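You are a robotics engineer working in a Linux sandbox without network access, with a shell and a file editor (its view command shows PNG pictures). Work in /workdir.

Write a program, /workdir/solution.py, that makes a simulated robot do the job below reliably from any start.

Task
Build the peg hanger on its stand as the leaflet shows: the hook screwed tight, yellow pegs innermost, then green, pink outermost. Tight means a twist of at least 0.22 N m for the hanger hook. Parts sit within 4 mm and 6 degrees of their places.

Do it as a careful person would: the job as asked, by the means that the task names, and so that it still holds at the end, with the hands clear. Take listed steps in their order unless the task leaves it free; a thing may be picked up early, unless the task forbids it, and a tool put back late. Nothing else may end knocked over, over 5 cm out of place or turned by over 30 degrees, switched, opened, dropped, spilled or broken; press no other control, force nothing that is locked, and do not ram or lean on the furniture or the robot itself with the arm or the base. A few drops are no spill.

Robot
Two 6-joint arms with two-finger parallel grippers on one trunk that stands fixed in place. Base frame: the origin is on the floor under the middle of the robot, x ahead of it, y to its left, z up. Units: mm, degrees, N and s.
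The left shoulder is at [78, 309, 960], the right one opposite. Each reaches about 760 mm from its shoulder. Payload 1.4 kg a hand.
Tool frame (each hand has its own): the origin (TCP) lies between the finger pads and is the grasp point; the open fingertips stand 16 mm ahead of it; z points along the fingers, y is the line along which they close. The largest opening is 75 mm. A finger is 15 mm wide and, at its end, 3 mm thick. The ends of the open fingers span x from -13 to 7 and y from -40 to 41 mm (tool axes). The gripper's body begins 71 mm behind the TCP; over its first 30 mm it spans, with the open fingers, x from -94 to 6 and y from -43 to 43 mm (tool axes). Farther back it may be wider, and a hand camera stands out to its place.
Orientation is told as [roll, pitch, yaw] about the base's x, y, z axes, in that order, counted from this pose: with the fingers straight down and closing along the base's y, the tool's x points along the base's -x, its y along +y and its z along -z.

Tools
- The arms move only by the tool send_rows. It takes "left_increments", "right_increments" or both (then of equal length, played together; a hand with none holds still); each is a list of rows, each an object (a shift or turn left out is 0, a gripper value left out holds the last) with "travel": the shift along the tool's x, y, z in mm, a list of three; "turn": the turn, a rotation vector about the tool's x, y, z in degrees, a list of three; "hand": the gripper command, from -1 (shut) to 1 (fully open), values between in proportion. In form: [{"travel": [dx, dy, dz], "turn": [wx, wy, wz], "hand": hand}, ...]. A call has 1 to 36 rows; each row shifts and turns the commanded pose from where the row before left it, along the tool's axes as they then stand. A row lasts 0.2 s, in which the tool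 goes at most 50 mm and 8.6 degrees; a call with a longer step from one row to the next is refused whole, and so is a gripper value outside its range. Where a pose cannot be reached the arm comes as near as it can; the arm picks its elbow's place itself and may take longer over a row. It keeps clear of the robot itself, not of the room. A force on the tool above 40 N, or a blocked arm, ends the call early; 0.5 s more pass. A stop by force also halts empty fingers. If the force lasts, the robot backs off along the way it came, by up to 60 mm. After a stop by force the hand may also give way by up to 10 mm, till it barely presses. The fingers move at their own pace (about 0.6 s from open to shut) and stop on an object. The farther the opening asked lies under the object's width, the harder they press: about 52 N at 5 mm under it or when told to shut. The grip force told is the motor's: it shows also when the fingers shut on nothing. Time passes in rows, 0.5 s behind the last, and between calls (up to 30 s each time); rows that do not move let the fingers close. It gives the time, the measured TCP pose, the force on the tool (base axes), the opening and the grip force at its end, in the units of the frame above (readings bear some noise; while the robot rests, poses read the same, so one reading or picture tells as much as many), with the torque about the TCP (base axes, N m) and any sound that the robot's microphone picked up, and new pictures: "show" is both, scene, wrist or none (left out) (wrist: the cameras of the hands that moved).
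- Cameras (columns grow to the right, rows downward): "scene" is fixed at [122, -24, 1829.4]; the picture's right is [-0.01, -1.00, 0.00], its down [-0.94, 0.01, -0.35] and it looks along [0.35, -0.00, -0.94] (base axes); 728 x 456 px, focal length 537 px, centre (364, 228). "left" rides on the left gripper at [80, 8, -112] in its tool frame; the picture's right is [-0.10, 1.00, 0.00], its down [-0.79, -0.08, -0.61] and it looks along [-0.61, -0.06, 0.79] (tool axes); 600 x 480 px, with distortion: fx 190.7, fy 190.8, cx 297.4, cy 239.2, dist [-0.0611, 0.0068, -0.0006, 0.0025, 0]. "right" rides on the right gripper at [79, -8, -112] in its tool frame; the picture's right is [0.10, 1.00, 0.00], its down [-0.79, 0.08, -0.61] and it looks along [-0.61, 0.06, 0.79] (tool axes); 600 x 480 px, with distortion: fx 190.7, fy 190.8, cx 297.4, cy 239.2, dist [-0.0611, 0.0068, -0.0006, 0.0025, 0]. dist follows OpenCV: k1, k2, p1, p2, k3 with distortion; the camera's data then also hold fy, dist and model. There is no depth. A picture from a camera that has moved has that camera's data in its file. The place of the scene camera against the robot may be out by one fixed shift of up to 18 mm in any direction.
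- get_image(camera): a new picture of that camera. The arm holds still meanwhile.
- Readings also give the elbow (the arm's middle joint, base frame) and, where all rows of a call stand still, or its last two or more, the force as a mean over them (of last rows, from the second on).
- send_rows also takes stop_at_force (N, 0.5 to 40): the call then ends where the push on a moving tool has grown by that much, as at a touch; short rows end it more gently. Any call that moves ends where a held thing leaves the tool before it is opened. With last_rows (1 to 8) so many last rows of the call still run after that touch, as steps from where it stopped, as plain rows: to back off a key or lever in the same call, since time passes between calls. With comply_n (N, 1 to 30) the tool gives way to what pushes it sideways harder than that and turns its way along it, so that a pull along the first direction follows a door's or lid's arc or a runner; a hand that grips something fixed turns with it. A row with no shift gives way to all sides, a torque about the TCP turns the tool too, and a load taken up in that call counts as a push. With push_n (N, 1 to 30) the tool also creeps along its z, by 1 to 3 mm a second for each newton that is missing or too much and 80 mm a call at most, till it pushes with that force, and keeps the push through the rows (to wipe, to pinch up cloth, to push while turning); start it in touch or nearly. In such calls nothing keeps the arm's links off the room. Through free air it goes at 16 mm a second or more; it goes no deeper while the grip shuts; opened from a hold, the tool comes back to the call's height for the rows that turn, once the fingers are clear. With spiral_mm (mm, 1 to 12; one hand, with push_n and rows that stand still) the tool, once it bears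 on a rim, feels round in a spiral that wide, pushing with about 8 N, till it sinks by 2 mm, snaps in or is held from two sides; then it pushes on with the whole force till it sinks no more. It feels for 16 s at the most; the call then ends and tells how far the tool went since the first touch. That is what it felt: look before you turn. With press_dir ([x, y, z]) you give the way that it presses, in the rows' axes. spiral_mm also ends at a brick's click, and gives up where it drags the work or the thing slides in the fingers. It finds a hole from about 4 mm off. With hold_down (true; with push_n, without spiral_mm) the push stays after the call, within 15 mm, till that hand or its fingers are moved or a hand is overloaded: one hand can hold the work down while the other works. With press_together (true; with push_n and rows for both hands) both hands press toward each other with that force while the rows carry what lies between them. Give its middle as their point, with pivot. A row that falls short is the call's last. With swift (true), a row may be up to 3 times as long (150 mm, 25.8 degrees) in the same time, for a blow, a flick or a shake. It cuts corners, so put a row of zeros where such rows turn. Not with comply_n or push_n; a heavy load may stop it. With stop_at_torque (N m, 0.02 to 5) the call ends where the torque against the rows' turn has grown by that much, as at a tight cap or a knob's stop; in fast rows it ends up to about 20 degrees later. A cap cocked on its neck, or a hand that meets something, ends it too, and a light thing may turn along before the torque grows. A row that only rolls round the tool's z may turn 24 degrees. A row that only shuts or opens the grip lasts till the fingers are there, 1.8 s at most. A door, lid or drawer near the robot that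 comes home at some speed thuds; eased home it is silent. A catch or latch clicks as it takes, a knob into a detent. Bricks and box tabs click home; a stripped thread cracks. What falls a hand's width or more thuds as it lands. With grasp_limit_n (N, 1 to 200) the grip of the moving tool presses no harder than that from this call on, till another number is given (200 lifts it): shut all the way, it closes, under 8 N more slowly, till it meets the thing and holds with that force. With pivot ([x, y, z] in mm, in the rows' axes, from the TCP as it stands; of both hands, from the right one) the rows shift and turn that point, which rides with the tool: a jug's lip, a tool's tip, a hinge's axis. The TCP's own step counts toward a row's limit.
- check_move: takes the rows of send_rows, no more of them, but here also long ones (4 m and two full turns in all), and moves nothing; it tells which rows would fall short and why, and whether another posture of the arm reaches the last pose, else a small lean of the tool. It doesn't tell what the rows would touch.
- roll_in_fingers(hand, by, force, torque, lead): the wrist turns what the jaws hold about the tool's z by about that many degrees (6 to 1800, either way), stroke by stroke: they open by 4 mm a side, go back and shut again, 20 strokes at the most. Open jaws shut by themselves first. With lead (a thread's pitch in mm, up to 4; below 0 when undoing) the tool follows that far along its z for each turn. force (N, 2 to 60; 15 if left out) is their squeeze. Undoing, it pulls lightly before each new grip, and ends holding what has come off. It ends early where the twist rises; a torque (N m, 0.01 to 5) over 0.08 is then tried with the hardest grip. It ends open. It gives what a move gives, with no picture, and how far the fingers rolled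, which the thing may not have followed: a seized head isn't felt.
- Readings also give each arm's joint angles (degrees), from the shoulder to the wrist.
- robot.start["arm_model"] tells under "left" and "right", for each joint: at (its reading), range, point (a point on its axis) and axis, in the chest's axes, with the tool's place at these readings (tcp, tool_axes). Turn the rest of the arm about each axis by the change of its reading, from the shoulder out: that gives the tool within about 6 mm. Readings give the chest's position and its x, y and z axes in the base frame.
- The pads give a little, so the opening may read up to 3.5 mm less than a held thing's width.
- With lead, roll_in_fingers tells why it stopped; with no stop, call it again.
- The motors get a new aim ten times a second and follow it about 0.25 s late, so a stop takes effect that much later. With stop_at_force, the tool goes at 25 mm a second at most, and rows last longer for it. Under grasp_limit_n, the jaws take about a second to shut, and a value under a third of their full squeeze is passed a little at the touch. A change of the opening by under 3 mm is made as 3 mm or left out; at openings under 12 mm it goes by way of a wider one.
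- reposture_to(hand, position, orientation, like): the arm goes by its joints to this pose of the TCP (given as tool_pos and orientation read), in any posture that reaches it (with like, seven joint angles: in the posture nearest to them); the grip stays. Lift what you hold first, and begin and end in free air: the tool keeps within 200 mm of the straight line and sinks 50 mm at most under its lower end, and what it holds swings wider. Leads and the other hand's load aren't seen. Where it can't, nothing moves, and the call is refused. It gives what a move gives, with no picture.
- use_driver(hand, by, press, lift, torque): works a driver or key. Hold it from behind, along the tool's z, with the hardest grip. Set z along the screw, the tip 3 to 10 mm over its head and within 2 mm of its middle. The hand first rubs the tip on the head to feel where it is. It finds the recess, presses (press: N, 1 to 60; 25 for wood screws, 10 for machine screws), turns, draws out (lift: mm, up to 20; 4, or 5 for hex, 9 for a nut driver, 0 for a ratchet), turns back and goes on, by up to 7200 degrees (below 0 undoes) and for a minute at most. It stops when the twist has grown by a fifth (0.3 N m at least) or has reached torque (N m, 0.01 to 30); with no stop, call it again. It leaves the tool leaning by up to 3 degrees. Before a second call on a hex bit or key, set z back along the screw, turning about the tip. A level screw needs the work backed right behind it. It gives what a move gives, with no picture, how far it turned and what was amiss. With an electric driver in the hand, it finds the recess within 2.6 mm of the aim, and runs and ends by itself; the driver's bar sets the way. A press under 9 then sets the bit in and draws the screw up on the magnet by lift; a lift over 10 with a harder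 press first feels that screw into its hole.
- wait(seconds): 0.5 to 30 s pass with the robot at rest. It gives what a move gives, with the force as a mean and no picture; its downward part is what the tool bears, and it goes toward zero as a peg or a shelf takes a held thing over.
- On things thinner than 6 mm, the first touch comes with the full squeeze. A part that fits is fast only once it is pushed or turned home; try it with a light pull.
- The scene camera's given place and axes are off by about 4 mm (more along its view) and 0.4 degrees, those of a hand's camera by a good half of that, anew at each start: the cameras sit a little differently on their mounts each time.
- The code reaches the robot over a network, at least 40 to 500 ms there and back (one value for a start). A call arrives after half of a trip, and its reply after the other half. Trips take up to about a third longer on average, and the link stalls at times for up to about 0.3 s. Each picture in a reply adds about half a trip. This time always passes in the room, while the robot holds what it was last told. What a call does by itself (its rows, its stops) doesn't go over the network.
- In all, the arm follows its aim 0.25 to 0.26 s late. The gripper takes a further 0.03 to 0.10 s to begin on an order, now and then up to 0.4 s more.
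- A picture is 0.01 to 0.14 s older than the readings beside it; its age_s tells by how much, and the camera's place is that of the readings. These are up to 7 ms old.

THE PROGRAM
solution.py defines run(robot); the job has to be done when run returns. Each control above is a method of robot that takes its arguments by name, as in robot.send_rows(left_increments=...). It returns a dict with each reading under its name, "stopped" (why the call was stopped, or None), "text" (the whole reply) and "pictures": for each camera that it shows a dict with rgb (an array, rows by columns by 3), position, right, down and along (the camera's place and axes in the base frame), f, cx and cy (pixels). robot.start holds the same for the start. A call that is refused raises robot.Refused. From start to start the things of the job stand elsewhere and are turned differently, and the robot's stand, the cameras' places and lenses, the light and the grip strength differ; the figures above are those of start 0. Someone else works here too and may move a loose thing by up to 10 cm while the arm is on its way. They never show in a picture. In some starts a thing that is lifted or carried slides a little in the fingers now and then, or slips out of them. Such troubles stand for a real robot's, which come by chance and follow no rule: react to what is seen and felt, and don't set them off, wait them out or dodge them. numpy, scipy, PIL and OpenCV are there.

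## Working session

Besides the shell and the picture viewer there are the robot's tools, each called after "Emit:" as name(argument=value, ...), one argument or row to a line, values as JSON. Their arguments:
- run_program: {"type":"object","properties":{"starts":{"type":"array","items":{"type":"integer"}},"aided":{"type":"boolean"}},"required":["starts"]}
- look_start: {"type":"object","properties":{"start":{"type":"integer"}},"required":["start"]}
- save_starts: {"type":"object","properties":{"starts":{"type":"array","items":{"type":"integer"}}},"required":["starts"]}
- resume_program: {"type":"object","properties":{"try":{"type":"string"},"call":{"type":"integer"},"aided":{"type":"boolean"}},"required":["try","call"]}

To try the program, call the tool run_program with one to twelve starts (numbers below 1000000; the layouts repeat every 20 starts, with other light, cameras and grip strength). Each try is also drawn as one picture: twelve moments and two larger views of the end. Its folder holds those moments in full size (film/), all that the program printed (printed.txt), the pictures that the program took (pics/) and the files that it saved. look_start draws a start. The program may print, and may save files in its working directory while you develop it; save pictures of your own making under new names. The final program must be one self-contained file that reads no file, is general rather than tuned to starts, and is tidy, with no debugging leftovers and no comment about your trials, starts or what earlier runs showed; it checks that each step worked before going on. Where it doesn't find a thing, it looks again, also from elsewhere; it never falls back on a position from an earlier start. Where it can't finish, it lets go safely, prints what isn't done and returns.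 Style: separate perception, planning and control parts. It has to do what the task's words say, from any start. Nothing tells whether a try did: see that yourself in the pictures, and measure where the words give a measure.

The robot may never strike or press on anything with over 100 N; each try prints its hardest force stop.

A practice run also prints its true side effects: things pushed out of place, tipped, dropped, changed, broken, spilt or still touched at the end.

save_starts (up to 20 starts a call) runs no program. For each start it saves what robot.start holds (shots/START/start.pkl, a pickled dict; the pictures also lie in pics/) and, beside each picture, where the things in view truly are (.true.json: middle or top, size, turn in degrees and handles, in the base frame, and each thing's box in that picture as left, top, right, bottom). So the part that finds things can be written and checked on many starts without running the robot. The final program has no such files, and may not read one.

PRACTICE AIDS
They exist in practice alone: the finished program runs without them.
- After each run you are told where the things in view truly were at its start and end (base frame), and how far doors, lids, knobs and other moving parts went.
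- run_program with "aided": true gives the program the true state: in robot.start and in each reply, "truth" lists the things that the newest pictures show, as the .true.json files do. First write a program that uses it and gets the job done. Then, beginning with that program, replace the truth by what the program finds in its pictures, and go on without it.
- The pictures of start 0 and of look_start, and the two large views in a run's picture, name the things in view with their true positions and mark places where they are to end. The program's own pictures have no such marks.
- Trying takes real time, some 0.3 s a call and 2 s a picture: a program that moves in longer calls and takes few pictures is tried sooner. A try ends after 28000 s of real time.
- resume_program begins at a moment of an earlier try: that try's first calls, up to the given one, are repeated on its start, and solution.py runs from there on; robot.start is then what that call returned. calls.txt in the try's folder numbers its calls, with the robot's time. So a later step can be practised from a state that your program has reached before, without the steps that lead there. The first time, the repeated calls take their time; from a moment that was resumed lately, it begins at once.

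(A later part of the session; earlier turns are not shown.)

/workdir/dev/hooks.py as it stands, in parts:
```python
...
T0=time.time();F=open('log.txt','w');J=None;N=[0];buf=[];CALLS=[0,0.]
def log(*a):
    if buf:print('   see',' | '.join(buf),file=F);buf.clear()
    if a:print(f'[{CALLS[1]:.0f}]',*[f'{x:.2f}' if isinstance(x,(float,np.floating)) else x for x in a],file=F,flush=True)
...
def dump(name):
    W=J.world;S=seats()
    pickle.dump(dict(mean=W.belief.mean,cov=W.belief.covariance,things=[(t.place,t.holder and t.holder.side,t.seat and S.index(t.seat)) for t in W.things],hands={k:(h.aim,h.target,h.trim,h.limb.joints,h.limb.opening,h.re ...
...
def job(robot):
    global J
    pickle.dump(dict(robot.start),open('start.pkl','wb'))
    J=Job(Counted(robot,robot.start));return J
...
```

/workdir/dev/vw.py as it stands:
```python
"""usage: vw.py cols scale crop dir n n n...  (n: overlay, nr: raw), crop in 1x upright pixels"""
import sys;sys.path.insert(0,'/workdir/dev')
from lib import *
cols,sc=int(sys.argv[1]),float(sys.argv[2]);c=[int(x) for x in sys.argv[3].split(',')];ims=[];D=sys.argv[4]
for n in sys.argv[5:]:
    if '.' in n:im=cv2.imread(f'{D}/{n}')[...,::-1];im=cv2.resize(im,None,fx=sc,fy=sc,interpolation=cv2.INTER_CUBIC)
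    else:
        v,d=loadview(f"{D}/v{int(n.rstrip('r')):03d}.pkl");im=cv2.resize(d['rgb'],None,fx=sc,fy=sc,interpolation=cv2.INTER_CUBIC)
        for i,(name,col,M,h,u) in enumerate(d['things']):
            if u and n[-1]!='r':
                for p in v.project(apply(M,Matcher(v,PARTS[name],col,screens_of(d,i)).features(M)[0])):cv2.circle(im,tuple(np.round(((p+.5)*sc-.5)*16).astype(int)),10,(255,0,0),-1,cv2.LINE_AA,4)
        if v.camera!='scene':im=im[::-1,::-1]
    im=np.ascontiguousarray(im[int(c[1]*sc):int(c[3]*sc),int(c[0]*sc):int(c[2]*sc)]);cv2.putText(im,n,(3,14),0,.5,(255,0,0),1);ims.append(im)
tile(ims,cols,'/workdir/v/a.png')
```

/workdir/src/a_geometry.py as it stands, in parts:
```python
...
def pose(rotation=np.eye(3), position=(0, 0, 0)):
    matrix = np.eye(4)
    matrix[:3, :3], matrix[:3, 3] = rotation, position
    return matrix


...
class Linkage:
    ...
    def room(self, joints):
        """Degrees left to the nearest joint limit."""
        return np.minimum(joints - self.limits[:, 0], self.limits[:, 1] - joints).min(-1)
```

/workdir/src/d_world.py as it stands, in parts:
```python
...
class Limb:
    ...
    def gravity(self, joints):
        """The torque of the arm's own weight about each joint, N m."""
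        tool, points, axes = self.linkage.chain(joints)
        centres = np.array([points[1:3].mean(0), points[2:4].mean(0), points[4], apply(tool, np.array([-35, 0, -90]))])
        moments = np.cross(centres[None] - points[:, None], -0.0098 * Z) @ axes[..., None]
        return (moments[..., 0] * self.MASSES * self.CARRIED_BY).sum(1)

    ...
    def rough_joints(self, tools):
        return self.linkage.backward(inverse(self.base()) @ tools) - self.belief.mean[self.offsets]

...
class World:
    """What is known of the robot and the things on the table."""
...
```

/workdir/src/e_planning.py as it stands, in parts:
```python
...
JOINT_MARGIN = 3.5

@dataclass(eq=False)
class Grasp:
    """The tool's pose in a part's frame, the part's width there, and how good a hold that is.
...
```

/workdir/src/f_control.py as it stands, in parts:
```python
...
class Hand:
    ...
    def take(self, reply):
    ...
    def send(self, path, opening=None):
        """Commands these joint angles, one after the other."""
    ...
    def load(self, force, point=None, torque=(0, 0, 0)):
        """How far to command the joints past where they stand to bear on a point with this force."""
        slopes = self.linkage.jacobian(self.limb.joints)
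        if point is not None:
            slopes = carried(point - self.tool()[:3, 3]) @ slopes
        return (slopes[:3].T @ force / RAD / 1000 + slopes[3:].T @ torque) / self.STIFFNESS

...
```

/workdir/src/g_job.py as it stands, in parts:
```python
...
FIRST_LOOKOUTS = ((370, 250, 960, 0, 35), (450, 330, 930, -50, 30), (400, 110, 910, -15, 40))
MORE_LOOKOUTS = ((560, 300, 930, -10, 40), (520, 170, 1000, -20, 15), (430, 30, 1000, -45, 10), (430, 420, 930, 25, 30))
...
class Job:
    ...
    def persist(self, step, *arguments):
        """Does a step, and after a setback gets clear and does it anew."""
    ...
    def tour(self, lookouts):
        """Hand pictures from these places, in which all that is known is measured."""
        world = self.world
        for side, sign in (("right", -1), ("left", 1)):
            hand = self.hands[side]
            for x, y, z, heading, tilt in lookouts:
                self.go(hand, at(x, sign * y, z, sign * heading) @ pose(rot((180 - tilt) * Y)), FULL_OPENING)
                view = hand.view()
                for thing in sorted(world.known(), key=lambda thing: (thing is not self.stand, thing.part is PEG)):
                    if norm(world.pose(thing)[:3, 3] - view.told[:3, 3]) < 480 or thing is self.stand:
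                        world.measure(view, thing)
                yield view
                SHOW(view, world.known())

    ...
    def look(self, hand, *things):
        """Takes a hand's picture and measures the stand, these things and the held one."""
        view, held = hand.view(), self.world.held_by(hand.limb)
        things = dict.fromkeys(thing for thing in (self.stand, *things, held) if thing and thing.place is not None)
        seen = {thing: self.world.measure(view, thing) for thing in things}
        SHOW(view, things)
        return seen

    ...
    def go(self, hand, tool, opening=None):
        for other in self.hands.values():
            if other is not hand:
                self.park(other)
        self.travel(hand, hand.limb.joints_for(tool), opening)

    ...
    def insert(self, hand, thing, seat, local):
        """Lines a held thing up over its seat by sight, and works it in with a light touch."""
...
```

```bash
cd /workdir; for s in 20 24 37; do echo == $s; sed -n '7,$p' runs/012_start$s/log.txt | cut -c1-200 | head -42; done
```

```text
== 20
   see #2 | stand 0.93/0.5 5.9 X1 | rack 0.81/0.9 3.1 X4 | peg 0.72/0.2 0.3 X4 | peg 0.75/0.3 1.2 X7 | peg 0.94/0.4 0.3 X1 | peg 0.66/0.4 0.6 X2 | peg 0.80/0.3 0.4 X1 | peg 0.90/0.3 0.2 X1 | peg 0.98/
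[31] TEXT right ["right joints allow a turn about the tool's z of: [100.0, -140.0]"]
   see #3 | stand 0.87/1.0 2.8 X1 | leaflet 0.92/0.6 5.1 X13 | rack 0.81/0.6 2.5 X4 | hub 0.81/1.0 0.6 X1 | peg 0.73/0.2 1.0 X3 | peg - | peg 0.81/0.7 1.1 X2 | peg 0.87/0.2 0.5 X2 | peg 0.75/0.3 0.5 X
[39] TEXT right ["right joints allow a turn about the tool's z of: [120.0, -120.0]"]
[44] TEXT left ["left joints allow a turn about the tool's z of: [130.0, -110.0]"]
   see #4 | stand 0.79/1.0 15.1 X3 | hub 0.71/1.0 2.0 X1 | arm 0.82/1.0 3.1 X4 | arm 0.91/1.0 1.3 X3 | arm 0.89/1.0 1.1 X1 | arm 0.71/1.0 2.3 X2
[49] TEXT left ["left joints allow a turn about the tool's z of: [60.0, -180.0]"]
   see #5 | stand 0.91/0.5 4.8 X2 | hub 0.73/1.0 1.3 X1 | hook 0.79/0.8 1.6 X2 | arm 0.77/1.0 1.2 X2 | arm 0.80/1.0 1.1 X1 | arm 0.87/1.0 0.9 X1 | arm 0.82/1.0 1.9 X5
[53] TEXT left ["left joints allow a turn about the tool's z of: [140.0, -100.0]"]
   see #6 | stand 0.81/1.0 2.7 X1 | hub 0.83/1.0 0.4 X0 | hook 0.80/1.0 1.0 X1 | arm 0.92/1.0 0.4 X3 | arm 0.91/0.8 0.4 X2 | arm 0.93/0.6 0.6 X1 | arm 0.84/1.0 1.6 X2 | peg 0.67/0.3 1.7 X1 | peg 0.61/
[53] DUMP survey call 18 real 34 cpu 9
[53] PLAN white hub left -1.30 52 [546.04 156.32 739.95] [529.37  -0.81 825.31] True [ 0.4  -0.13 -0.91]
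[59] TEXT left ["left joints allow a turn about the tool's z of: [30.0, -40.0]"]
   see #7 | stand 0.75/0.9 2.2 X3 | hook 0.71/0.8 0.5 X6 | hub 0.75/1.0 0.7 X3
[59] pick [  0.12 -12.52 -48.61  -0.6   -0.3    0.01] [-0.79  0.13  0.02 -0.12  0.13  0.09]
[64] TEXT left ["left joints allow a turn about the tool's z of: [30.0, -60.0]"]
[64]   settle [0.58 0.05 1.31] [ 0.05 -0.12 -0.09  0.08  0.21 -0.01] [ 0.02 -0.04 -0.03  0.03  0.07 -0.  ]
[66] TEXT left ["left joints allow a turn about the tool's z of: [30.0, -70.0]"]
[66]   settle [-0.31 -0.45  0.31] [ 0.05 -0.05  0.02  0.07 -0.03 -0.1 ] [ 0.04 -0.06 -0.02  0.05  0.06 -0.04]
   see #8 | stand 0.84/0.7 0.8 X0 | hook 0.63/0.4 1.6 X4 | hub 0.77/1.0 0.3 X1
[66] pick [-0.14 -1.9   0.09 -0.2   0.34 -0.23] [-0.37 -0.12 -0.01 -0.17  0.18  0.07]
[69] TEXT left ["left joints allow a turn about the tool's z of: [30.0, -60.0]"]
[69] shut 51.70 52
[72] TEXT left ["left joints allow a turn about the tool's z of: [30.0, -50.0]"]
   see #9 | stand 0.67/0.4 0.4 X3 | hub 0.75/0.8 0.8 X0
[72] grip [ 1.95  0.47 -0.45 -0.37  0.65 -0.03]
[78] TEXT left ["left joints allow a turn about the tool's z of: [130.0, -100.0]"]
   see #10 | stand 0.80/0.8 1.6 X4 | hub 0.74/0.8 0.7 X1
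[81]   settle [ 1.84 -1.96  2.91] [ 0.02 -0.17 -0.16 -0.33 -0.1   0.13] [ 0.04 -0.12 -0.08 -0.06  0.03  0.01]
[84]   settle [0.88 0.06 0.94] [-0.09  0.03 -0.23  0.07 -0.08  0.09] [ 0.01 -0.11 -0.16 -0.04 -0.    0.04]
   see #11 | stand 0.80/0.8 0.4 X2 | hub 0.79/0.8 0.3 X0
[84] hover [ 1.52  0.6  15.88] [ 0.23  0.08 -0.23]
[87]   settle [ 0.66 -0.91  1.79] [-0.01 -0.01 -0.33  0.11 -0.17 -0.02] [ 0.01 -0.11 -0.28  0.   -0.06  0.03]
[90]   settle [ 1.11 -1.04  2.8 ] [ 0.05  0.08 -0.71  0.36  0.08  0.03] [ 0.03 -0.08 -0.53  0.13 -0.04  0.04]
[92]   settle [ 0.37 -1.26  1.79] [ 0.08  0.02 -0.4   0.18  0.01  0.15] [ 0.05 -0.07 -0.67  0.19 -0.03  0.09]
   see #12 | stand 0.78/0.8 0.1 X2 | hub 0.74/0.8 0.3 X0
[92] hover [ 1.12 -0.84 15.16] [0.27 0.15 0.13]
[95]   settle [ 0.45  0.56 -0.72] [-0.08 -0.23  0.64 -0.57 -0.03 -0.03] [ 0.02 -0.16 -0.44 -0.01 -0.04  0.08]
   see #13 | stand 0.79/0.8 0.4 X0 | hub 0.75/0.8 0.2 X0
[95] hover [ 0.47 -0.01 18.07] [ 0.01  0.12 -0.2 ]
[99] sink 0 [-0.67 -0.85 13.18] [-1.3, 0.5, 1.3]
[101] sink 0 [-2.    0.06 13.75] [0.4, -0.1, 0.6]
== 24
   see #2 | stand 0.85/0.6 9.3 X3 | rack 0.73/1.0 1.5 X2 | peg 0.71/0.6 1.1 X1 | peg 0.76/0.5 0.5 X3 | peg 0.79/0.3 1.6 X3 | peg 0.82/0.3 0.6 X2 | peg 0.81/0.5 0.7 X1 | peg 0.95/0.3 0.5 X1 | peg 0.90/
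[30] TEXT right ["right joints allow a turn about the tool's z of: [110.0, -130.0]"]
   see #3 | stand 0.88/1.0 2.4 X1 | leaflet 0.87/0.6 7.7 X79 | rack 0.80/0.7 2.1 X2 | peg 0.64/0.6 1.7 X3 | peg 0.65/0.8 0.9 X1 | peg 0.68/0.3 1.4 X17 | peg 0.69/0.3 0.6 X2 | peg 0.65/0.7 0.7 X3 | peg
[38] TEXT right ["right joints allow a turn about the tool's z of: [120.0, -120.0]"]
[43] TEXT left ["left joints allow a turn about the tool's z of: [130.0, -110.0]"]
   see #4 | stand 0.85/1.0 45.6 X5 | arm 0.72/1.0 1.8 X1 | arm 0.86/1.0 2.1 X1 | arm 0.85/1.0 0.5 X1 | arm 0.86/1.0 3.0 X3
[47] TEXT left ["left joints allow a turn about the tool's z of: [60.0, -180.0]"]
   see #5 | stand 0.80/0.7 3.0 X1 | hub 0.89/0.7 2.9 X4 | hook 0.80/1.0 1.5 X1 | arm 0.84/1.0 1.5 X2 | arm 0.93/1.0 0.9 X3 | arm 0.91/1.0 0.5 X5 | arm 0.91/1.0 1.5 X3
[52] TEXT left ["left joints allow a turn about the tool's z of: [130.0, -110.0]"]
   see #6 | stand 0.86/1.0 3.9 X2 | arm 0.76/1.0 0.8 X0 | arm 0.87/1.0 1.9 X2 | arm 0.85/1.0 0.7 X0 | arm 0.89/0.3 0.5 X1 | peg 0.77/0.3 2.1 X1 | peg 0.69/0.3 0.6 X0
[52] DUMP survey call 18 real 35 cpu 10
[52] PLAN white hub left -2.45 52 [700.22 195.84 740.11] [547.53   3.09 825.34] True [ 0.38 -0.43 -0.82]
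[57] TEXT left ["left joints allow a turn about the tool's z of: [100.0, -140.0]"]
   see #7 | stand 0.77/0.6 1.6 X2 | hook 0.74/0.6 0.8 X14 | hub 0.04/1.0 1.1 X3
[57] SETBACK the white hub is not where it was
[63] FIND ['white hub']
[70] TEXT left ["left joints allow a turn about the tool's z of: [120.0, -120.0]"]
   see #8
[78] TEXT right ["right joints allow a turn about the tool's z of: [130.0, -110.0]"]
   see #9 | stand 0.87/1.0 1.8 X1 | leaflet 0.97/0.8 2.6 X9 | rack 0.96/0.4 0.5 X2 | peg 0.63/0.4 0.4 X6 | peg 0.72/0.4 1.4 X11 | peg 0.63/0.3 0.9 X18 | peg 0.77/0.3 0.4 X14 | peg 0.79/0.3 0.5 X8 | pe
   see #10
[83] TEXT right ["right joints allow a turn about the tool's z of: [120.0, -110.0]"]
[83] astray [-0.1   1.27 -7.11 16.73 -0.24 -0.06]
[84] SETBACK the arm did not get there
[86] FIND ['white hub']
[92] TEXT right ["right joints allow a turn about the tool's z of: [120.0, -120.0]"]
   see #11
[100] TEXT right ["right joints allow a turn about the tool's z of: [130.0, -110.0]"]
   see #12 | stand 0.86/1.0 2.2 X4 | leaflet 0.96/0.8 1.1 X2 | rack 0.93/0.4 0.3 X1 | peg 0.65/0.3 0.7 X5 | peg 0.65/0.4 1.0 X4 | peg 0.68/0.3 1.0 X7 | peg 0.80/0.3 0.3 X9 | peg 0.76/0.3 0.2 X5 | peg 
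   see #13
[105] TEXT right ["right joints allow a turn about the tool's z of: [120.0, -110.0]"]
[105] astray [ 0.25  1.2  -8.04 16.92 -0.    0.29]
[106] SETBACK the arm did not get there
[107] FIND ['white hub']
[114] TEXT right ["right joints allow a turn about the tool's z of: [120.0, -120.0]"]
   see #14
[121] TEXT right ["right joints allow a turn about the tool's z of: [130.0, -110.0]"]
   see #15 | stand 0.86/1.0 1.9 X3 | leaflet 0.98/0.8 0.7 X1 | rack 0.94/0.4 0.4 X1 | peg 0.67/0.4 0.7 X9 | peg 0.63/0.4 0.9 X5 | peg 0.63/0.3 0.7 X5 | peg 0.82/0.3 0.3 X8 | peg 0.77/0.2 0.4 X3 | peg 
   see #16
[127] TEXT right ["right joints allow a turn about the tool's z of: [120.0, -110.0]"]
[127] astray [ 0.15  1.05 -9.81 16.02 -0.01  0.02]
[127] SETBACK the arm did not get there
== 37
   see #2 | stand 0.90/0.5 11.1 X4 | rack 0.79/0.9 3.4 X6 | peg 0.62/0.4 1.0 X1 | peg 0.84/0.3 0.2 X1 | peg 0.82/0.3 1.8 X16 | peg 0.86/0.3 0.6 X4 | peg 0.76/0.3 0.5 X5 | peg 0.96/0.2 0.2 X1 | peg 0.9
[29] TEXT right ["right joints allow a turn about the tool's z of: [100.0, -140.0]"]
   see #3 | stand 0.82/1.0 3.5 X1 | leaflet 0.99/0.7 3.6 X6 | rack 0.87/0.6 0.8 X1 | arm 0.91/1.0 2.2 X2 | arm 0.86/1.0 1.0 X1 | arm 0.90/1.0 1.1 X2 | arm 0.76/1.0 1.0 X1 | peg 0.78/0.7 0.8 X1 | peg -
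[37] TEXT right ["right joints allow a turn about the tool's z of: [120.0, -120.0]"]
[42] TEXT left ["left joints allow a turn about the tool's z of: [130.0, -110.0]"]
   see #4 | stand 0.80/1.0 19.8 X1 | arm 0.89/1.0 3.0 X6 | arm 0.90/1.0 1.2 X4 | arm 0.89/1.0 2.0 X2 | arm 0.80/1.0 2.1 X2
[46] TEXT left ["left joints allow a turn about the tool's z of: [60.0, -180.0]"]
   see #5 | stand 0.91/0.5 4.6 X2 | hook 0.77/0.8 2.7 X4 | arm 0.76/1.0 0.9 X2 | arm 0.77/1.0 0.6 X4 | arm 0.84/1.0 1.9 X2 | arm 0.69/1.0 0.4 X1
[51] TEXT left ["left joints allow a turn about the tool's z of: [130.0, -100.0]"]
   see #6 | stand 0.82/1.0 3.1 X1 | hook 0.79/1.0 2.0 X1 | arm 0.91/1.0 1.7 X2 | arm 0.90/1.0 0.2 X1 | arm 0.85/1.0 1.1 X2 | peg 0.79/0.3 0.8 X1 | peg 0.77/0.3 0.3 X1 | peg 0.80/0.5 0.4 X7
[51] DUMP survey call 18 real 33 cpu 8
[51] PLAN white hub left -5.24 9.40 [771.67 176.28 740.  ] [523.87  -4.94 825.4 ] True [ 0.8  -0.34 -0.5 ]
[57] TEXT left ["left joints allow a turn about the tool's z of: [120.0, -110.0]"]
   see #7 | hook 0.66/0.6 1.5 X11 | hub 0.74/1.0 0.8 X1
[57] pick [ 27.37   1.56 -44.57  -0.03   0.06   0.07] [ 0.9   0.01 -0.18 -0.09 -0.07 -0.11]
[61]   settle [-0.47  1.36 -1.64] [-0.06  0.31 -0.54  0.62  0.18  0.02] [-0.02  0.11 -0.19  0.22  0.06  0.01]
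[64]   settle [-1.59  0.49 -0.04] [ 0.01 -1.22  2.56 -1.38  0.08 -0.01] [-0.02 -0.32  0.71 -0.27  0.09  0.01]
[67]   settle [-0.7   2.77  2.47] [-0.25 -0.3  -0.47  1.42 -0.22 -0.04] [-0.11 -0.43  0.54  0.23  0.02 -0.01]
   see #8 | hook 0.44/0.4 4.6 X40 | hub 0.76/1.0 5.7 X13
[67] pick [ 2.31 -1.58  3.35  0.08  0.7  -0.25] [ 3.52 -0.96 -0.24 -0.02 -0.02 -0.03]
[70]   settle [ -2.5    0.31 -14.9 ] [ 0.06  2.78 -3.32  1.91  0.18 -0.  ] [-0.09  0.55 -0.62  0.8   0.08 -0.01]
[73] TEXT left ["left joints allow a turn about the tool's z of: [70.0, -110.0]"]
[73]   settle [-0.9  -2.61 -5.72] [ 0.2   2.11 -3.56  2.16 -0.12 -0.11] [-0.02  0.8  -0.8   0.8   0.04 -0.04]
[75] TEXT left ["left joints allow a turn about the tool's z of: [20.0, -110.0]"]
[75]   settle [-1.6   1.44 -9.61] [-0.09  0.8   0.08 -0.28 -0.01 -0.04] [-0.05  0.8  -0.77  0.7   0.04 -0.06]
   see #9 | hook - | hub 0.66/1.0 8.8 X39
[75] pick [ 8.32 -2.45 -5.    0.37 -0.39  0.57] [11.58 -4.19  0.64  0.25 -0.57  0.59]
[75] SETBACK the white hub has moved
[78] TEXT left ["left joints allow a turn about the tool's z of: [120.0, -110.0]"]
[82] PLAN white hub left -6.18 9.40 [783.7  172.36 740.71] [525.81  -5.93 825.49] True [ 0.74 -0.48 -0.47]
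   see #10 | hook 0.64/0.3 0.8 X3 | hub 0.76/1.0 7.8 X19
[85] pick [ 20.71  -4.34 -38.93  -0.17  -0.44  -0.29] [-3.63 -0.67 -1.49 -0.03 -0.08 -0.03]
[89]   settle [-1.19 -0.69  9.25] [ 0.07 -2.13  2.61 -0.93  0.04  0.11] [-0.02  0.05  0.14  0.38  0.05 -0.02]
[92]   settle [ 1.38 -0.83  4.98] [ 0.11 -0.46  0.4  -0.69  0.3   0.03] [ 0.02 -0.11  0.28  0.13  0.16 -0.01]
[95]   settle [3.14 0.89 9.4 ] [-0.1  -0.44 -0.5  -0.01  0.07  0.1 ] [-0.02 -0.26  0.11  0.13  0.18  0.02]
   see #11 | hook 0.34/0.3 2.1 X7 | hub 0.88/1.0 3.6 X8
[95] pick [ 2.53  0.58 10.4  -0.27 -1.   -0.06] [-4.92 -0.11 -1.1  -0.06 -0.03 -0.05]
[98]   settle [ 2.41 -1.23  4.58] [ 0.03  0.41 -1.6   0.82 -0.2  -0.13] [-0.01 -0.12 -0.45  0.42  0.11 -0.02]
[100]   settle [ 1.25 -0.14 -2.74] [-0.07  0.84 -0.93 -0.08 -0.31 -0.08] [-0.03  0.17 -0.78  0.39  0.   -0.05]
[103]   settle [ 1.35 -0.34  5.67] [-0.01 -0.54  0.35 -0.48 -0.07  0.04] [-0.04 -0.02 -0.66  0.22 -0.02 -0.04]
   see #12 | hook 0.44/0.2 1.3 X8 | hub 0.76/1.0 2.2 X8
[103] pick [ 1.07 -0.85  5.45 -0.09 -0.22 -0.22] [-5.22  0.07 -0.91 -0.05  0.29 -0.07]
```

```bash
cd /workdir; sed -i 's/^KNOWN=.*/KNOWN=("time","left_","right_","chest","left joints allow","right joints allow")/' dev/hooks.py; grep -v TEXT runs/012_start20/log.txt | sed -n '33,75p' | cut -c1-160; grep -v TEXT runs/012_start37/log.txt | sed -n '36,75p' | cut -c1-160
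```

```text
[101] sink 0 [-2.    0.06 13.75] [0.4, -0.1, 0.6]
[103] sink 1 [-2.35  0.79 13.33] [0.5, 0.1, 0.2]
[106] sink 2 [-2.24 -0.4  13.21] [3.6, -2.6, 6.2]
[108] sink 3 [-1.64  0.   12.62] [-2.9, 1.9, 2.5]
[111] sink 4 [-4.02  1.09 13.15] [0.3, 0.1, 3.2]
[113] sink 5 [-5.12 -1.16 12.96] [1.4, 0.0, 3.9]
[116] sink 6 [-0.88 -0.4  12.83] [0.0, 0.4, 3.9]
[118] sink 7 [-3.23  0.22 13.01] [1.2, -0.4, 5.8]
[121] sink 8 [-2.14 -2.14 12.85] [1.5, -1.4, 6.2]
[121] SETBACK the white hub does not go in
[125] PLAN white hub left -2.40 52.70 [527.83  -1.59 848.88] [529.52  -1.51 825.3 ] True [ 0.41 -0.14 -0.9 ]
   see #14 | stand 0.79/0.8 0.3 X0 | hub 0.77/0.8 0.0 X0
[131]   settle [0.65 0.04 1.89] [-0.07 -0.18 -0.03 -0.01 -0.08 -0.  ] [ 0.   -0.22 -0.45 -0.01 -0.07  0.08]
   see #15 | stand 0.80/0.8 0.8 X1 | hub 0.76/0.8 0.4 X0
[131] hover [ 0.59  0.33 15.37] [ 0.24  0.09 -0.15]
[134] sink 0 [-1.47 -0.4  13.14] [-3.3, 2.9, 1.1]
[136] sink 0 [-1.76 -0.27 13.44] [-1.1, 0.8, 0.7]
[139] sink 1 [-1.58  0.52 13.32] [-2.8, 1.7, 0.2]
[141] sink 2 [ 1.11 -0.71 12.53] [-1.2, 1.7, 0.8]
[144] sink 3 [ 1.67 -1.09 12.75] [-0.9, 0.5, 2.4]
[146] sink 4 [ 0.99  0.3  12.62] [-1.5, 1.6, 3.7]
[148] sink 5 [ 1.17 -1.47 12.35] [-3.5, 2.3, 1.6]
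[151] sink 6 [ 1.83 -0.65 12.26] [-2.6, 2.1, 2.1]
[154] sink 7 [ 0.89 -0.02 12.61] [0.1, 0.1, 4.8]
[156] sink 8 [-1.3 -2.1 12.8] [-1.0, 0.6, 2.8]
[156] SETBACK the white hub does not go in
[160] PLAN white hub left -2.40 52.70 [530.45  -1.73 853.96] [529.59  -1.56 825.3 ] True [ 0.41 -0.14 -0.9 ]
   see #16 | stand 0.81/0.9 0.8 X0 | hub 0.79/0.8 0.1 X0
[166]   settle [1.52 0.1  2.31] [-0.02 -0.07 -0.3   0.06  0.17 -0.18] [-0.   -0.25 -0.56  0.01 -0.01  0.02]
[169]   settle [-1.02 -0.37 -3.45] [ 0.08  0.19  0.36 -0.31 -0.04 -0.02] [ 0.02 -0.18 -0.43 -0.1  -0.03  0.01]
[171]   settle [0.43 0.27 0.39] [-0.04 -0.19  0.32 -0.28  0.04  0.09] [ 0.01 -0.25 -0.32 -0.2  -0.01  0.04]
   see #17 | stand 0.79/0.8 0.4 X0 | hub 0.80/0.8 0.0 X0
[171] hover [ 0.88  0.51 15.95] [ 0.22  0.19 -0.17]
[174]   settle [-0.71  1.4   2.2 ] [-0.11 -0.48  0.39  0.12 -0.08 -0.03] [-0.03 -0.41 -0.18 -0.15 -0.04  0.03]
[177]   settle [-0.99  0.57 -4.22] [ 0.08  0.32  0.25 -0.15  0.22 -0.  ] [-0.   -0.3  -0.09 -0.21  0.04  0.03]
[180]   settle [ 1.07 -0.49  0.72] [ 0.01  0.21 -0.52  0.17  0.07 -0.04] [ 0.   -0.23 -0.28 -0.15  0.07  0.02]
   see #18 | stand 0.78/0.8 0.3 X3 | hub 0.80/0.8 0.1 X0
[180] hover [ 1.51 -0.01 16.01] [ 0.12  0.18 -0.12]
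[183]   settle [-0.36 -0.39 -0.92] [ 0.01 -0.14  0.48 -0.4  -0.1   0.09] [ 0.01 -0.28 -0.11 -0.28  0.03  0.05]
   see #19 | stand 0.79/0.8 0.4 X0 | hub 0.78/0.8 0.2 X0
[183] hover [ 0.16 -0.39 17.67] [ 0.2   0.03 -0.22]
[186] sink 0 [-1.18  0.   13.45] [4.8, -2.4, 4.3]
[188] sink 0 [-0.44 -1.31 13.41] [2.3, -2.4, 3.5]
[106]   settle [-2.43 -0.15 -5.43] [ 0.09 -0.14  1.2  -0.6   0.2  -0.01] [-0.01 -0.07 -0.24  0.01  0.05 -0.04]
[109]   settle [-0.2  -0.16  3.95] [ 0.03 -0.63  0.42  0.16  0.11  0.15] [ 0.01 -0.29 -0.09  0.07  0.09  0.01]
[111]   settle [ 3.04 -2.56  6.98] [ 0.17  0.18 -1.3   0.27  0.08  0.05] [ 0.07 -0.23 -0.54  0.16  0.12  0.03]
   see #13 | hook 0.36/0.3 2.1 X6 | hub 0.79/1.0 2.3 X6
[111] pick [ 3.59 -1.3   7.77 -0.07 -0.68 -0.08] [-5.38  0.17 -0.79 -0.    0.48 -0.04]
[114]   settle [-1.07  1.25 -0.52] [-0.09 -0.4   0.75 -0.12 -0.05  0.01] [ 0.03 -0.37 -0.28  0.12  0.1   0.03]
[117]   settle [-1.07 -0.15  0.17] [ 0.04 -0.44  0.76 -0.18  0.08  0.06] [ 0.05 -0.52 -0.02  0.06  0.13  0.05]
[119] shut 8.10 9.40
   see #14 | hub 0.75/0.9 0.5 X1
[122] grip [ 2.29 -1.07  1.12  0.45  1.25 -0.29]
   see #15 | stand 0.68/0.6 2.5 X11 | hub 0.72/0.9 0.2 X3
[131]   settle [ 2.93 -1.58 -1.45] [-0.07  0.69 -0.24 -0.92 -0.16 -0.05] [ 0.02 -0.28 -0.1  -0.27  0.07  0.03]
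[134]   settle [ 2.35 -1.36  0.54] [-0.03  0.36 -0.35 -0.39 -0.04  0.04] [ 0.01 -0.15 -0.22 -0.4   0.06  0.05]
[136]   settle [ 1.19 -1.23  1.11] [ 0.1   0.13 -0.33  0.02  0.12 -0.09] [ 0.05 -0.11 -0.34 -0.4   0.1   0.02]
   see #16 | stand 0.70/0.5 1.2 X2 | hub 0.79/0.9 0.2 X1
[136] hover [-2.05  0.67 16.68] [0.02 0.29 0.92]
[140]   settle [ 0.75 -1.24  3.13] [ 0.11 -0.21 -0.16  0.    0.12  0.03] [ 0.09 -0.18 -0.39 -0.39  0.14  0.03]
[142]   settle [1.07 0.04 2.65] [-0.13 -0.24  0.11 -0.32 -0.21 -0.02] [ 0.04 -0.27 -0.36 -0.51  0.07  0.02]
[145]   settle [ 0.46 -0.24  2.11] [-0.08 -0.2  -0.01 -0.04 -0.19  0.11] [ 0.01 -0.34 -0.36 -0.52  0.01  0.06]
   see #17 | stand 0.71/0.5 1.5 X1 | hub 0.76/0.9 0.2 X1
[145] hover [-0.77  1.19 15.05] [0.27 0.14 0.41]
[148]   settle [ 0.05 -1.53  1.98] [ 0.16 -0.11 -0.2   0.14  0.13  0.13] [ 0.07 -0.38 -0.43 -0.47  0.05  0.1 ]
[150]   settle [-0.47 -1.23  0.97] [ 0.15 -0.1   0.05 -0.12 -0.02 -0.13] [ 0.12 -0.41 -0.41 -0.51  0.05  0.06]
[153]   settle [ 0.41 -0.45  0.57] [ 0.07  0.    0.   -0.17  0.16  0.05] [ 0.14 -0.41 -0.41 -0.57  0.1   0.08]
   see #18 | stand 0.70/0.5 1.1 X1 | hub 0.79/0.9 0.2 X1
[153] hover [-1.05  0.7  16.39] [0.07 0.15 0.43]
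[156]   settle [0.97 0.49 0.19] [-0.01  0.06 -0.13  0.04  0.27  0.05] [ 0.14 -0.39 -0.45 -0.56  0.2   0.09]
[159]   settle [ 1.5  -0.59  1.45] [ 0.05  0.02 -0.01 -0.44  0.23 -0.01] [ 0.16 -0.38 -0.46 -0.72  0.28  0.09]
[161]   settle [-0.3  -0.68 -0.93] [ 0.14  0.14 -0.05 -0.02  0.28  0.23] [ 0.2  -0.33 -0.48 -0.72  0.38  0.17]
   see #19 | stand 0.68/0.5 0.9 X3 | hub 0.77/0.9 0.2 X0
[161] hover [-0.51  0.34 18.03] [-0.03 -0.11  0.22]
[165] sink 0 [ 0.24  0.35 11.7 ] [0.8, 0.3, 1.7]
[167] sink 0 [ 0.95 -0.27 11.82] [-1.7, 1.5, 0.7]
[170] sink 1 [ 0.94 -1.28 11.81] [0.5, -0.2, 1.0]
[172] sink 2 [ 1.26  0.16 11.42] [-2.0, 3.0, 1.2]
[174] sink 3 [ 2.49  1.1  11.53] [0.9, -0.1, 2.2]
[177] sink 4 [ 2.41 -0.63 11.4 ] [-1.4, 1.8, 2.6]
[179] sink 5 [ 3.49  0.53 11.11] [-1.3, 1.1, 1.1]
[182] sink 6 [ 1.4  -0.65 11.22] [0.7, -0.1, 3.0]
[185] sink 7 [ 3.06 -0.59 11.2 ] [-0.8, -0.5, 3.6]
```

```bash
cd /workdir; python dev/vw.py 3 3 200,150,400,350 runs/012_start20 11 13 13r 14 15 16
```

```text
(no output)
```

View /workdir/v/a.png

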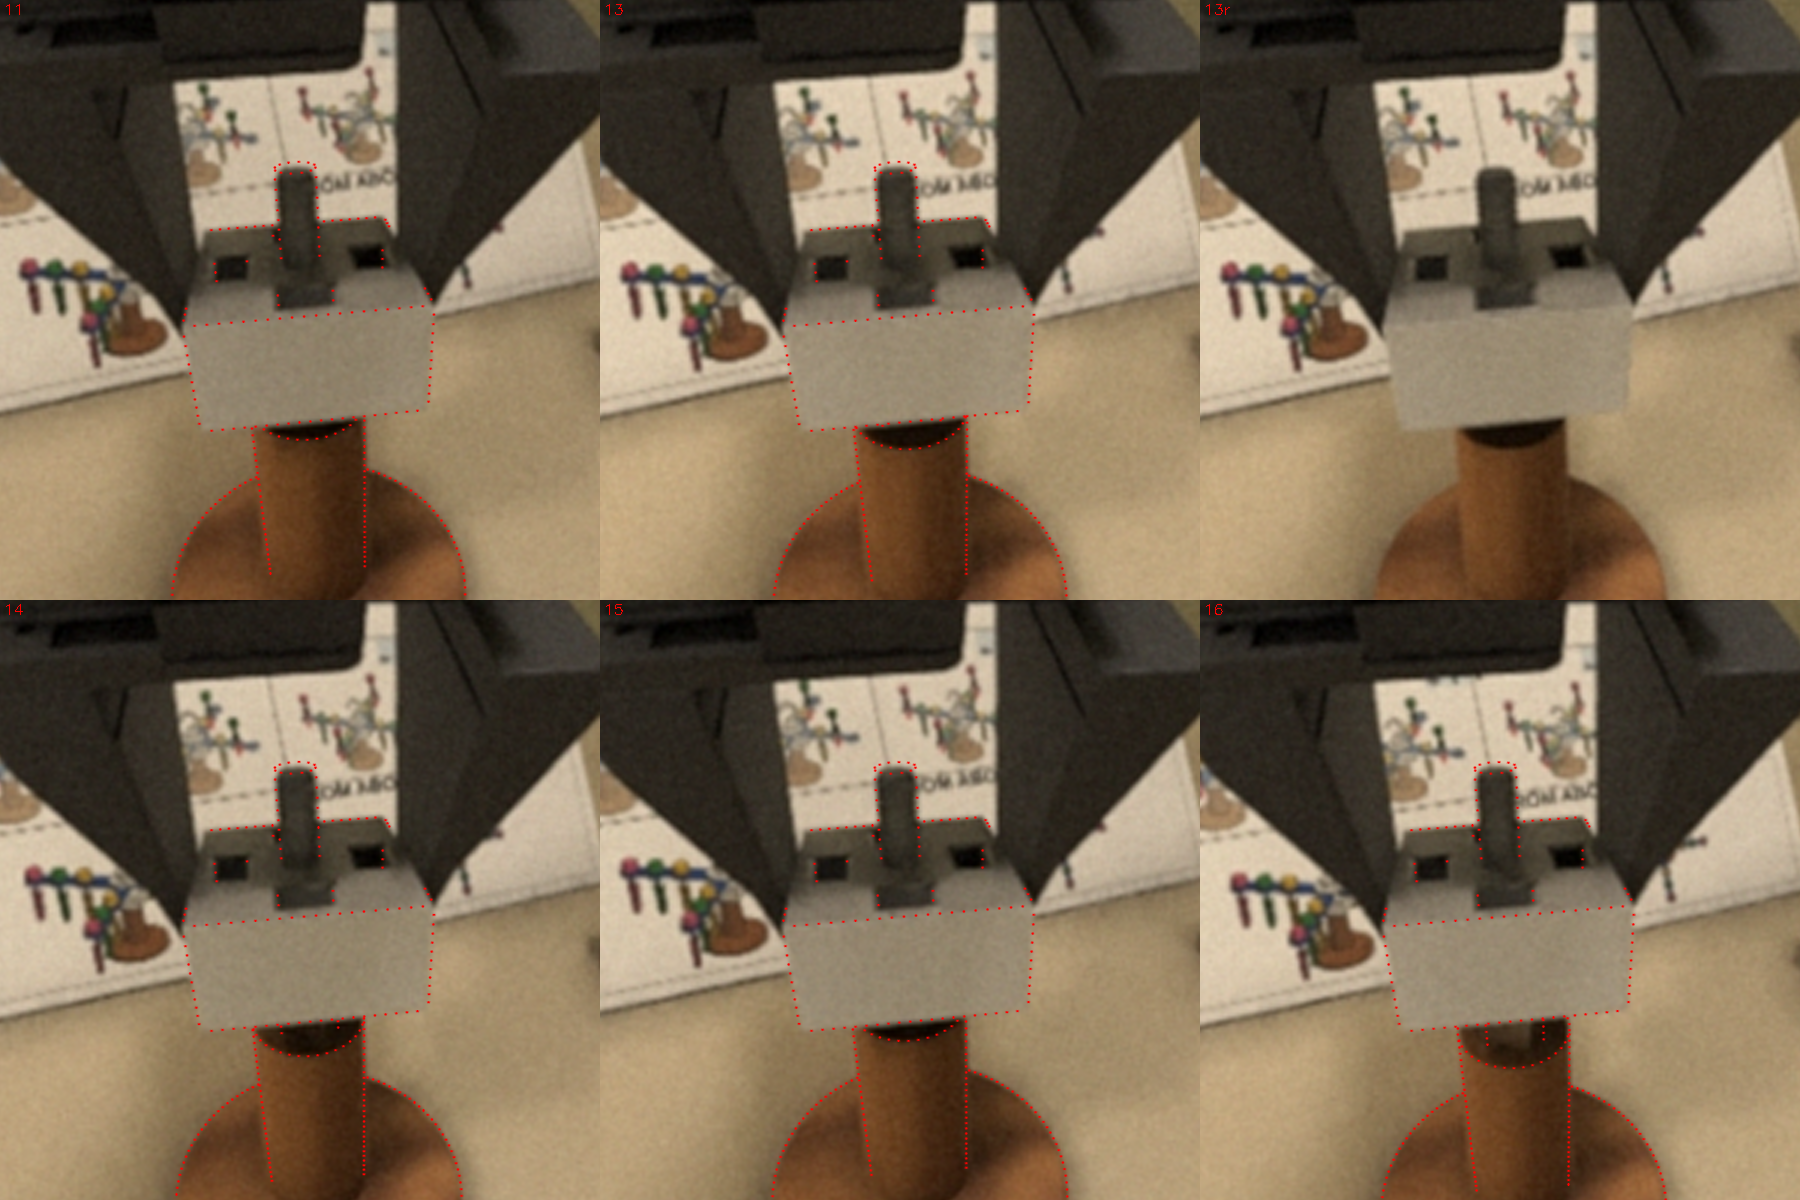

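```bash
cd /workdir; cat > solution.py <<'E'
import sys;sys.path.insert(0,'/workdir/dev')
import hooks
from hooks import *
def tl(az,tilt,p):return pose(rot(az*Z)@rot((180-tilt)*Y),p)
def run(robot):
    J=job(robot);W=J.world;D=[]
    try:
        J.persist(J.survey)
        L,R=J.hands['left'],J.hands['right'];S=W.pose(J.stand)[:3,3]
        for az,t,dz in((-45,35,130),(-5,25,130),(-70,10,150)):
            J.go(L,tl(az,t,S+dz*Z),75);J.look(L)
        for H,az,t,p in((L,-45,30,(535,0,900)),(L,0,45,(690,200,880)),(L,-9,62,(775,180,900)),(L,70,20,(450,300,860)),(R,30,35,(600,-60,960)),(R,0,20,(440,-200,930))):
            J.go(H,tl(az,t,p),40);q=H.target;g=H.limb.gravity(q);H.trim[:]=0
            def mv(path,tag,**k):
                H.send(path);D.append(dict(tag=tag,side=H.side,p=p,g=g,q=q,path=np.array(path),got=H.limb.joints,F=H.reply[H.side+'_ft_force'],T=H.reply[H.side+'_torque'],**k));return H.limb.joints
            sg=H.TREMOR_SIGNS;lag=[]
            for s in(1,-1,1,-1):
                c=q+s*sg*2.2;a=H.limb.joints
                lag.append(c-mv([a+(c-a)*k for k in(.3,.6,.8,1,1)],'ramp'))
            f=np.abs(lag[2]-lag[3])/2;b=(lag[2]+lag[3])/2;log('F',p,g,f,b,lag[0]-lag[2],lag[1]-lag[3])
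            for i in range(6):
                want=q+RANDOM.normal(size=6)*.3;a=H.limb.joints;c=want+b+f*np.sign(want-a)
                log('  ff',want-a,mv([c,c],'ff',want=want)-want)
            for hi,lo,n,rep in((1.4,.6,8,1),(2,.8,8,1),(2.6,1,8,1),(1.5,.8,6,2)):
                for i in range(3):
                    want=q+RANDOM.normal(size=6)*.6
                    path=[want+b+sg*f*s*(-1)**k for k,s in enumerate(np.linspace(hi,lo,n)) for _ in range(rep)]+[want+b]
                    log('  tr',hi,lo,rep,(mv(path,'tr',want=want)-want)*sg)
            H.target=H.limb.joints
    except Exception:log(traceback.format_exc())
    pickle.dump(D,open('D.pkl','wb'))
    log('END',time.time()-T0,time.process_time())
E
```

```text
(no output)
```

Emit:
run_program(
  starts=[20,23],
)

```text
start 20: the program ran to its end; ended at 67 s after 24 calls; force stops 0; side effects: none; picture: runs/013_start20/film.png
truly, at the start (base frame, mm): hanger hub middle [551.0, 158.0, 765.0], turned -94.0 degrees; hanger arm middle [414.0, 295.0, 761.0], turned -74.0 degrees; hanger arm middle [462.0, 308.0, 761.0], turned -74.0 degrees; hanger arm middle [510.0, 322.0, 761.0], turned -74.0 degrees; hanger arm middle [558.0, 336.0, 761.0], turned -74.0 degrees; hanging peg middle [510.0, -369.0, 797.0], turned -90.0 degrees; hanging peg middle [460.0, -231.0, 797.0], turned -90.0 degrees; hanging peg middle [460.0, -369.0, 797.0], turned -90.0 degrees; hanging peg middle [560.0, -369.0, 797.0], turned -90.0 degrees; hanging peg middle [460.0, -323.0, 797.0], turned -90.0 degrees; hanging peg middle [510.0, -277.0, 797.0], turned -90.0 degrees; hanging peg middle [560.0, -231.0, 797.0], turned -90.0 degrees; hanging peg middle [510.0, -231.0, 797.0], turned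 -90.0 degrees; hanging peg middle [560.0, -277.0, 797.0], turned -90.0 degrees; hanging peg middle [560.0, -323.0, 797.0], turned -90.0 degrees; hanging peg middle [460.0, -277.0, 797.0], turned -90.0 degrees
truly, at the end (base frame, mm): hanger hub middle [551.0, 158.0, 765.0], turned -94.0 degrees; hanger arm middle [414.0, 295.0, 761.0], turned -74.0 degrees; hanger arm middle [462.0, 308.0, 761.0], turned -74.0 degrees; hanger arm middle [510.0, 322.0, 761.0], turned -74.0 degrees; hanger arm middle [558.0, 336.0, 761.0], turned -74.0 degrees; hanging peg middle [510.0, -369.0, 797.0], turned -90.0 degrees; hanging peg middle [460.0, -231.0, 797.0], turned -90.0 degrees; hanging peg middle [460.0, -369.0, 797.0], turned -90.0 degrees; hanging peg middle [560.0, -369.0, 797.0], turned -90.0 degrees; hanging peg middle [460.0, -323.0, 797.0], turned -90.0 degrees; hanging peg middle [510.0, -277.0, 797.0], turned -90.0 degrees; hanging peg middle [560.0, -231.0, 797.0], turned -90.0 degrees; hanging peg middle [510.0, -231.0, 797.0], turned -90.0 degrees; hanging peg middle [560.0, -277.0, 797.0], turned -90.0 degrees; hanging peg middle [560.0, -323.0, 797.0], turned -90.0 degrees; hanging peg middle [460.0, -277.0, 797.0], turned -90.0 degrees

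start 23: the program ran to its end; ended at 60 s after 22 calls; force stops 0; side effects: none; picture: runs/013_start23/film.png
truly, at the start (base frame, mm): hanger hub middle [666.0, 200.0, 765.0], turned -71.0 degrees; hanger arm middle [395.0, 251.0, 761.0], turned -81.0 degrees; hanger arm middle [444.0, 259.0, 761.0], turned -81.0 degrees; hanger arm middle [494.0, 266.0, 761.0], turned -81.0 degrees; hanger arm middle [543.0, 274.0, 761.0], turned -81.0 degrees; hanging peg middle [510.0, -369.0, 797.0], turned -90.0 degrees; hanging peg middle [460.0, -231.0, 797.0], turned -90.0 degrees; hanging peg middle [460.0, -369.0, 797.0], turned -90.0 degrees; hanging peg middle [560.0, -369.0, 797.0], turned -90.0 degrees; hanging peg middle [460.0, -323.0, 797.0], turned -90.0 degrees; hanging peg middle [510.0, -277.0, 797.0], turned -90.0 degrees; hanging peg middle [560.0, -231.0, 797.0], turned -90.0 degrees; hanging peg middle [510.0, -231.0, 797.0], turned -90.0 degrees; hanging peg middle [560.0, -277.0, 797.0], turned -90.0 degrees; hanging peg middle [560.0, -323.0, 797.0], turned -90.0 degrees; hanging peg middle [460.0, -277.0, 797.0], turned -90.0 degrees
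truly, at the end (base frame, mm): hanger hub middle [666.0, 200.0, 765.0], turned -71.0 degrees; hanger arm middle [395.0, 251.0, 761.0], turned -81.0 degrees; hanger arm middle [444.0, 259.0, 761.0], turned -81.0 degrees; hanger arm middle [494.0, 266.0, 761.0], turned -81.0 degrees; hanging peg middle [510.0, -369.0, 797.0], turned -90.0 degrees; hanging peg middle [460.0, -231.0, 797.0], turned -90.0 degrees; hanging peg middle [460.0, -369.0, 797.0], turned -90.0 degrees; hanging peg middle [560.0, -369.0, 797.0], turned -90.0 degrees; hanging peg middle [460.0, -323.0, 797.0], turned -90.0 degrees; hanging peg middle [510.0, -277.0, 797.0], turned -90.0 degrees; hanging peg middle [560.0, -231.0, 797.0], turned -90.0 degrees; hanging peg middle [510.0, -231.0, 797.0], turned -90.0 degrees; hanging peg middle [560.0, -277.0, 797.0], turned -90.0 degrees; hanging peg middle [560.0, -323.0, 797.0], turned -90.0 degrees; hanging peg middle [460.0, -277.0, 797.0], turned -90.0 degrees; hanging peg middle [510.0, -323.0, 797.0], turned -90.0 degrees
```

```bash
cd /workdir; for s in 20 23; do tail -n 14 runs/013_start$s/log.txt | cut -c1-150; done
```

```text
  File "solution.py", line 11, in run
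    J.go(L,tl(az,t,S+dz*Z),75);J.look(L)
    ~~~~^^^^^^^^^^^^^^^^^^^^^^
  File "/workdir/src/g_job.py", line 201, in go
    self.travel(hand, hand.limb.joints_for(tool), opening)
    ~~~~~~~~~~~^^^^^^^^^^^^^^^^^^^^^^^^^^^^^^^^^^^^^^^^^^^
  File "/workdir/src/g_job.py", line 207, in travel
    hand.sweep(waypoints, opening)
    ~~~~~~~~~~^^^^^^^^^^^^^^^^^^^^
  File "/workdir/src/f_control.py", line 78, in sweep
    raise Setback("the arm did not get there")
lib.Setback: the arm did not get there

[67] END 36.01 9.05
  File "solution.py", line 11, in run
    J.go(L,tl(az,t,S+dz*Z),75);J.look(L)
    ~~~~^^^^^^^^^^^^^^^^^^^^^^
  File "/workdir/src/g_job.py", line 201, in go
    self.travel(hand, hand.limb.joints_for(tool), opening)
    ~~~~~~~~~~~^^^^^^^^^^^^^^^^^^^^^^^^^^^^^^^^^^^^^^^^^^^
  File "/workdir/src/g_job.py", line 207, in travel
    hand.sweep(waypoints, opening)
    ~~~~~~~~~~^^^^^^^^^^^^^^^^^^^^
  File "/workdir/src/f_control.py", line 78, in sweep
    raise Setback("the arm did not get there")
lib.Setback: the arm did not get there

[60] END 35.01 8.68
```

```bash
cd /workdir; python - <<'E'
p='/workdir/src/e_planning.py';s=open(p).read()
s=s.replace('''@dataclass
class Station:''','''def lookout(limb, point, heading, tilt):
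    """A tool pose at this point and heading, tilted about as asked, that the arm can take."""
    tilts = sorted(range(0, 75, 5), key=lambda other: abs(other - tilt))
    tools = at(*point, heading) @ np.array([pose(rot((180 - other) * Y)) for other in tilts])
    return tools[np.minimum(limb.linkage.room(limb.rough_joints(tools)), 2 * JOINT_MARGIN).argmax()]


@dataclass
class Station:''')
open(p,'w').write(s)
p='/workdir/src/g_job.py';s=open(p).read()
s=s.replace('at(x, sign * y, z, sign * heading) @ pose(rot((180 - tilt) * Y))','lookout(hand.limb, (x, sign * y, z), sign * heading, tilt)')
open(p,'w').write(s)
p='/workdir/solution.py';s=open(p).read()
s=s.replace('tl(az,t,S+dz*Z)','lookout(L.limb,S+dz*Z,az,t)').replace('J.go(H,tl(az,t,p),40)','J.go(H,lookout(H.limb,p,az,t),40)').replace('(775,180,900)','(765,180,880)')
open(p,'w').write(s)
E
python - <<'E'
import sys;sys.path.insert(0,'/workdir/dev')
from lib import *
st=pickle.load(open('/workdir/shots/0/start.pkl','rb'));W=World(st);L,R=W.limbs.values()
for H,az,t,p in((L,-45,30,(535,0,900)),(L,0,45,(690,200,880)),(L,-9,62,(765,180,880)),(L,70,20,(450,300,860)),(R,30,35,(600,-60,960)),(R,0,20,(440,-200,930)),(L,-45,35,(535,0,870)),(L,-5,25,(535,0,870)),(L,-70,10,(535,0,890)))+tuple((L,h,t,(x,y,z)) for x,y,z,h,t in FIRST_LOOKOUTS+MORE_LOOKOUTS):
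    T=lookout(H,p,az,t);q=H.rough_joints(T);print(p,az,t,round(np.degrees(np.arccos(-T[2,2]))),q,H.linkage.room(q).round())
E
```

```text
(535, 0, 900) -45 30 30 [ 31.17  52.58  48.9   49.24  83.13 -12.04] 34.0
(690, 200, 880) 0 45 45 [10.41 60.02 46.14 29.31 97.34  7.41] 31.0
(765, 180, 880) -9 62 65 [ 9.8  68.73 42.89  3.38 90.72  0.34] 28.0
(450, 300, 860) 70 20 20 [  2.16  27.29  97.34  49.01 109.    71.09] 39.0
(600, -60, 960) 30 35 40 [23.12 49.97 44.07 46.17 85.58 -5.28] 29.0
(440, -200, 930) 0 20 20 [15.36 18.6  94.1  47.97 95.2  14.47] 40.0
(535, 0, 870) -45 35 35 [ 30.78  47.43  66.84  31.56  81.9  -11.73] 52.0
(535, 0, 870) -5 25 25 [ 33.76  63.61  33.23  60.92 101.73  26.45] 18.0
(535, 0, 890) -70 10 30 [ 29.26  59.09  38.27  59.01  70.96 -36.72] 23.0
(370, 250, 960) 0 35 35 [ 11.26 -12.26 124.14  33.64  96.43   9.26] 51.0
(450, 330, 930) -50 30 30 [-10.15  17.22  96.85  49.9   64.3  -56.47] 38.0
(400, 110, 910) -15 40 40 [ 32.41   4.57 122.51  14.23 101.09  13.51] 52.0
(560, 300, 930) -10 40 40 [-1.72 25.8  90.54 24.25 82.5  -9.03] 64.0
(520, 170, 1000) -20 15 20 [15.63 43.33 39.82 76.9  88.51 -4.11] 11.0
(430, 30, 1000) -45 10 20 [35.8  35.78 52.64 71.81 86.86 -8.66] 16.0
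(430, 420, 930) 25 30 30 [-17.07   9.3  108.31  32.62  93.96   6.88] 55.0
```

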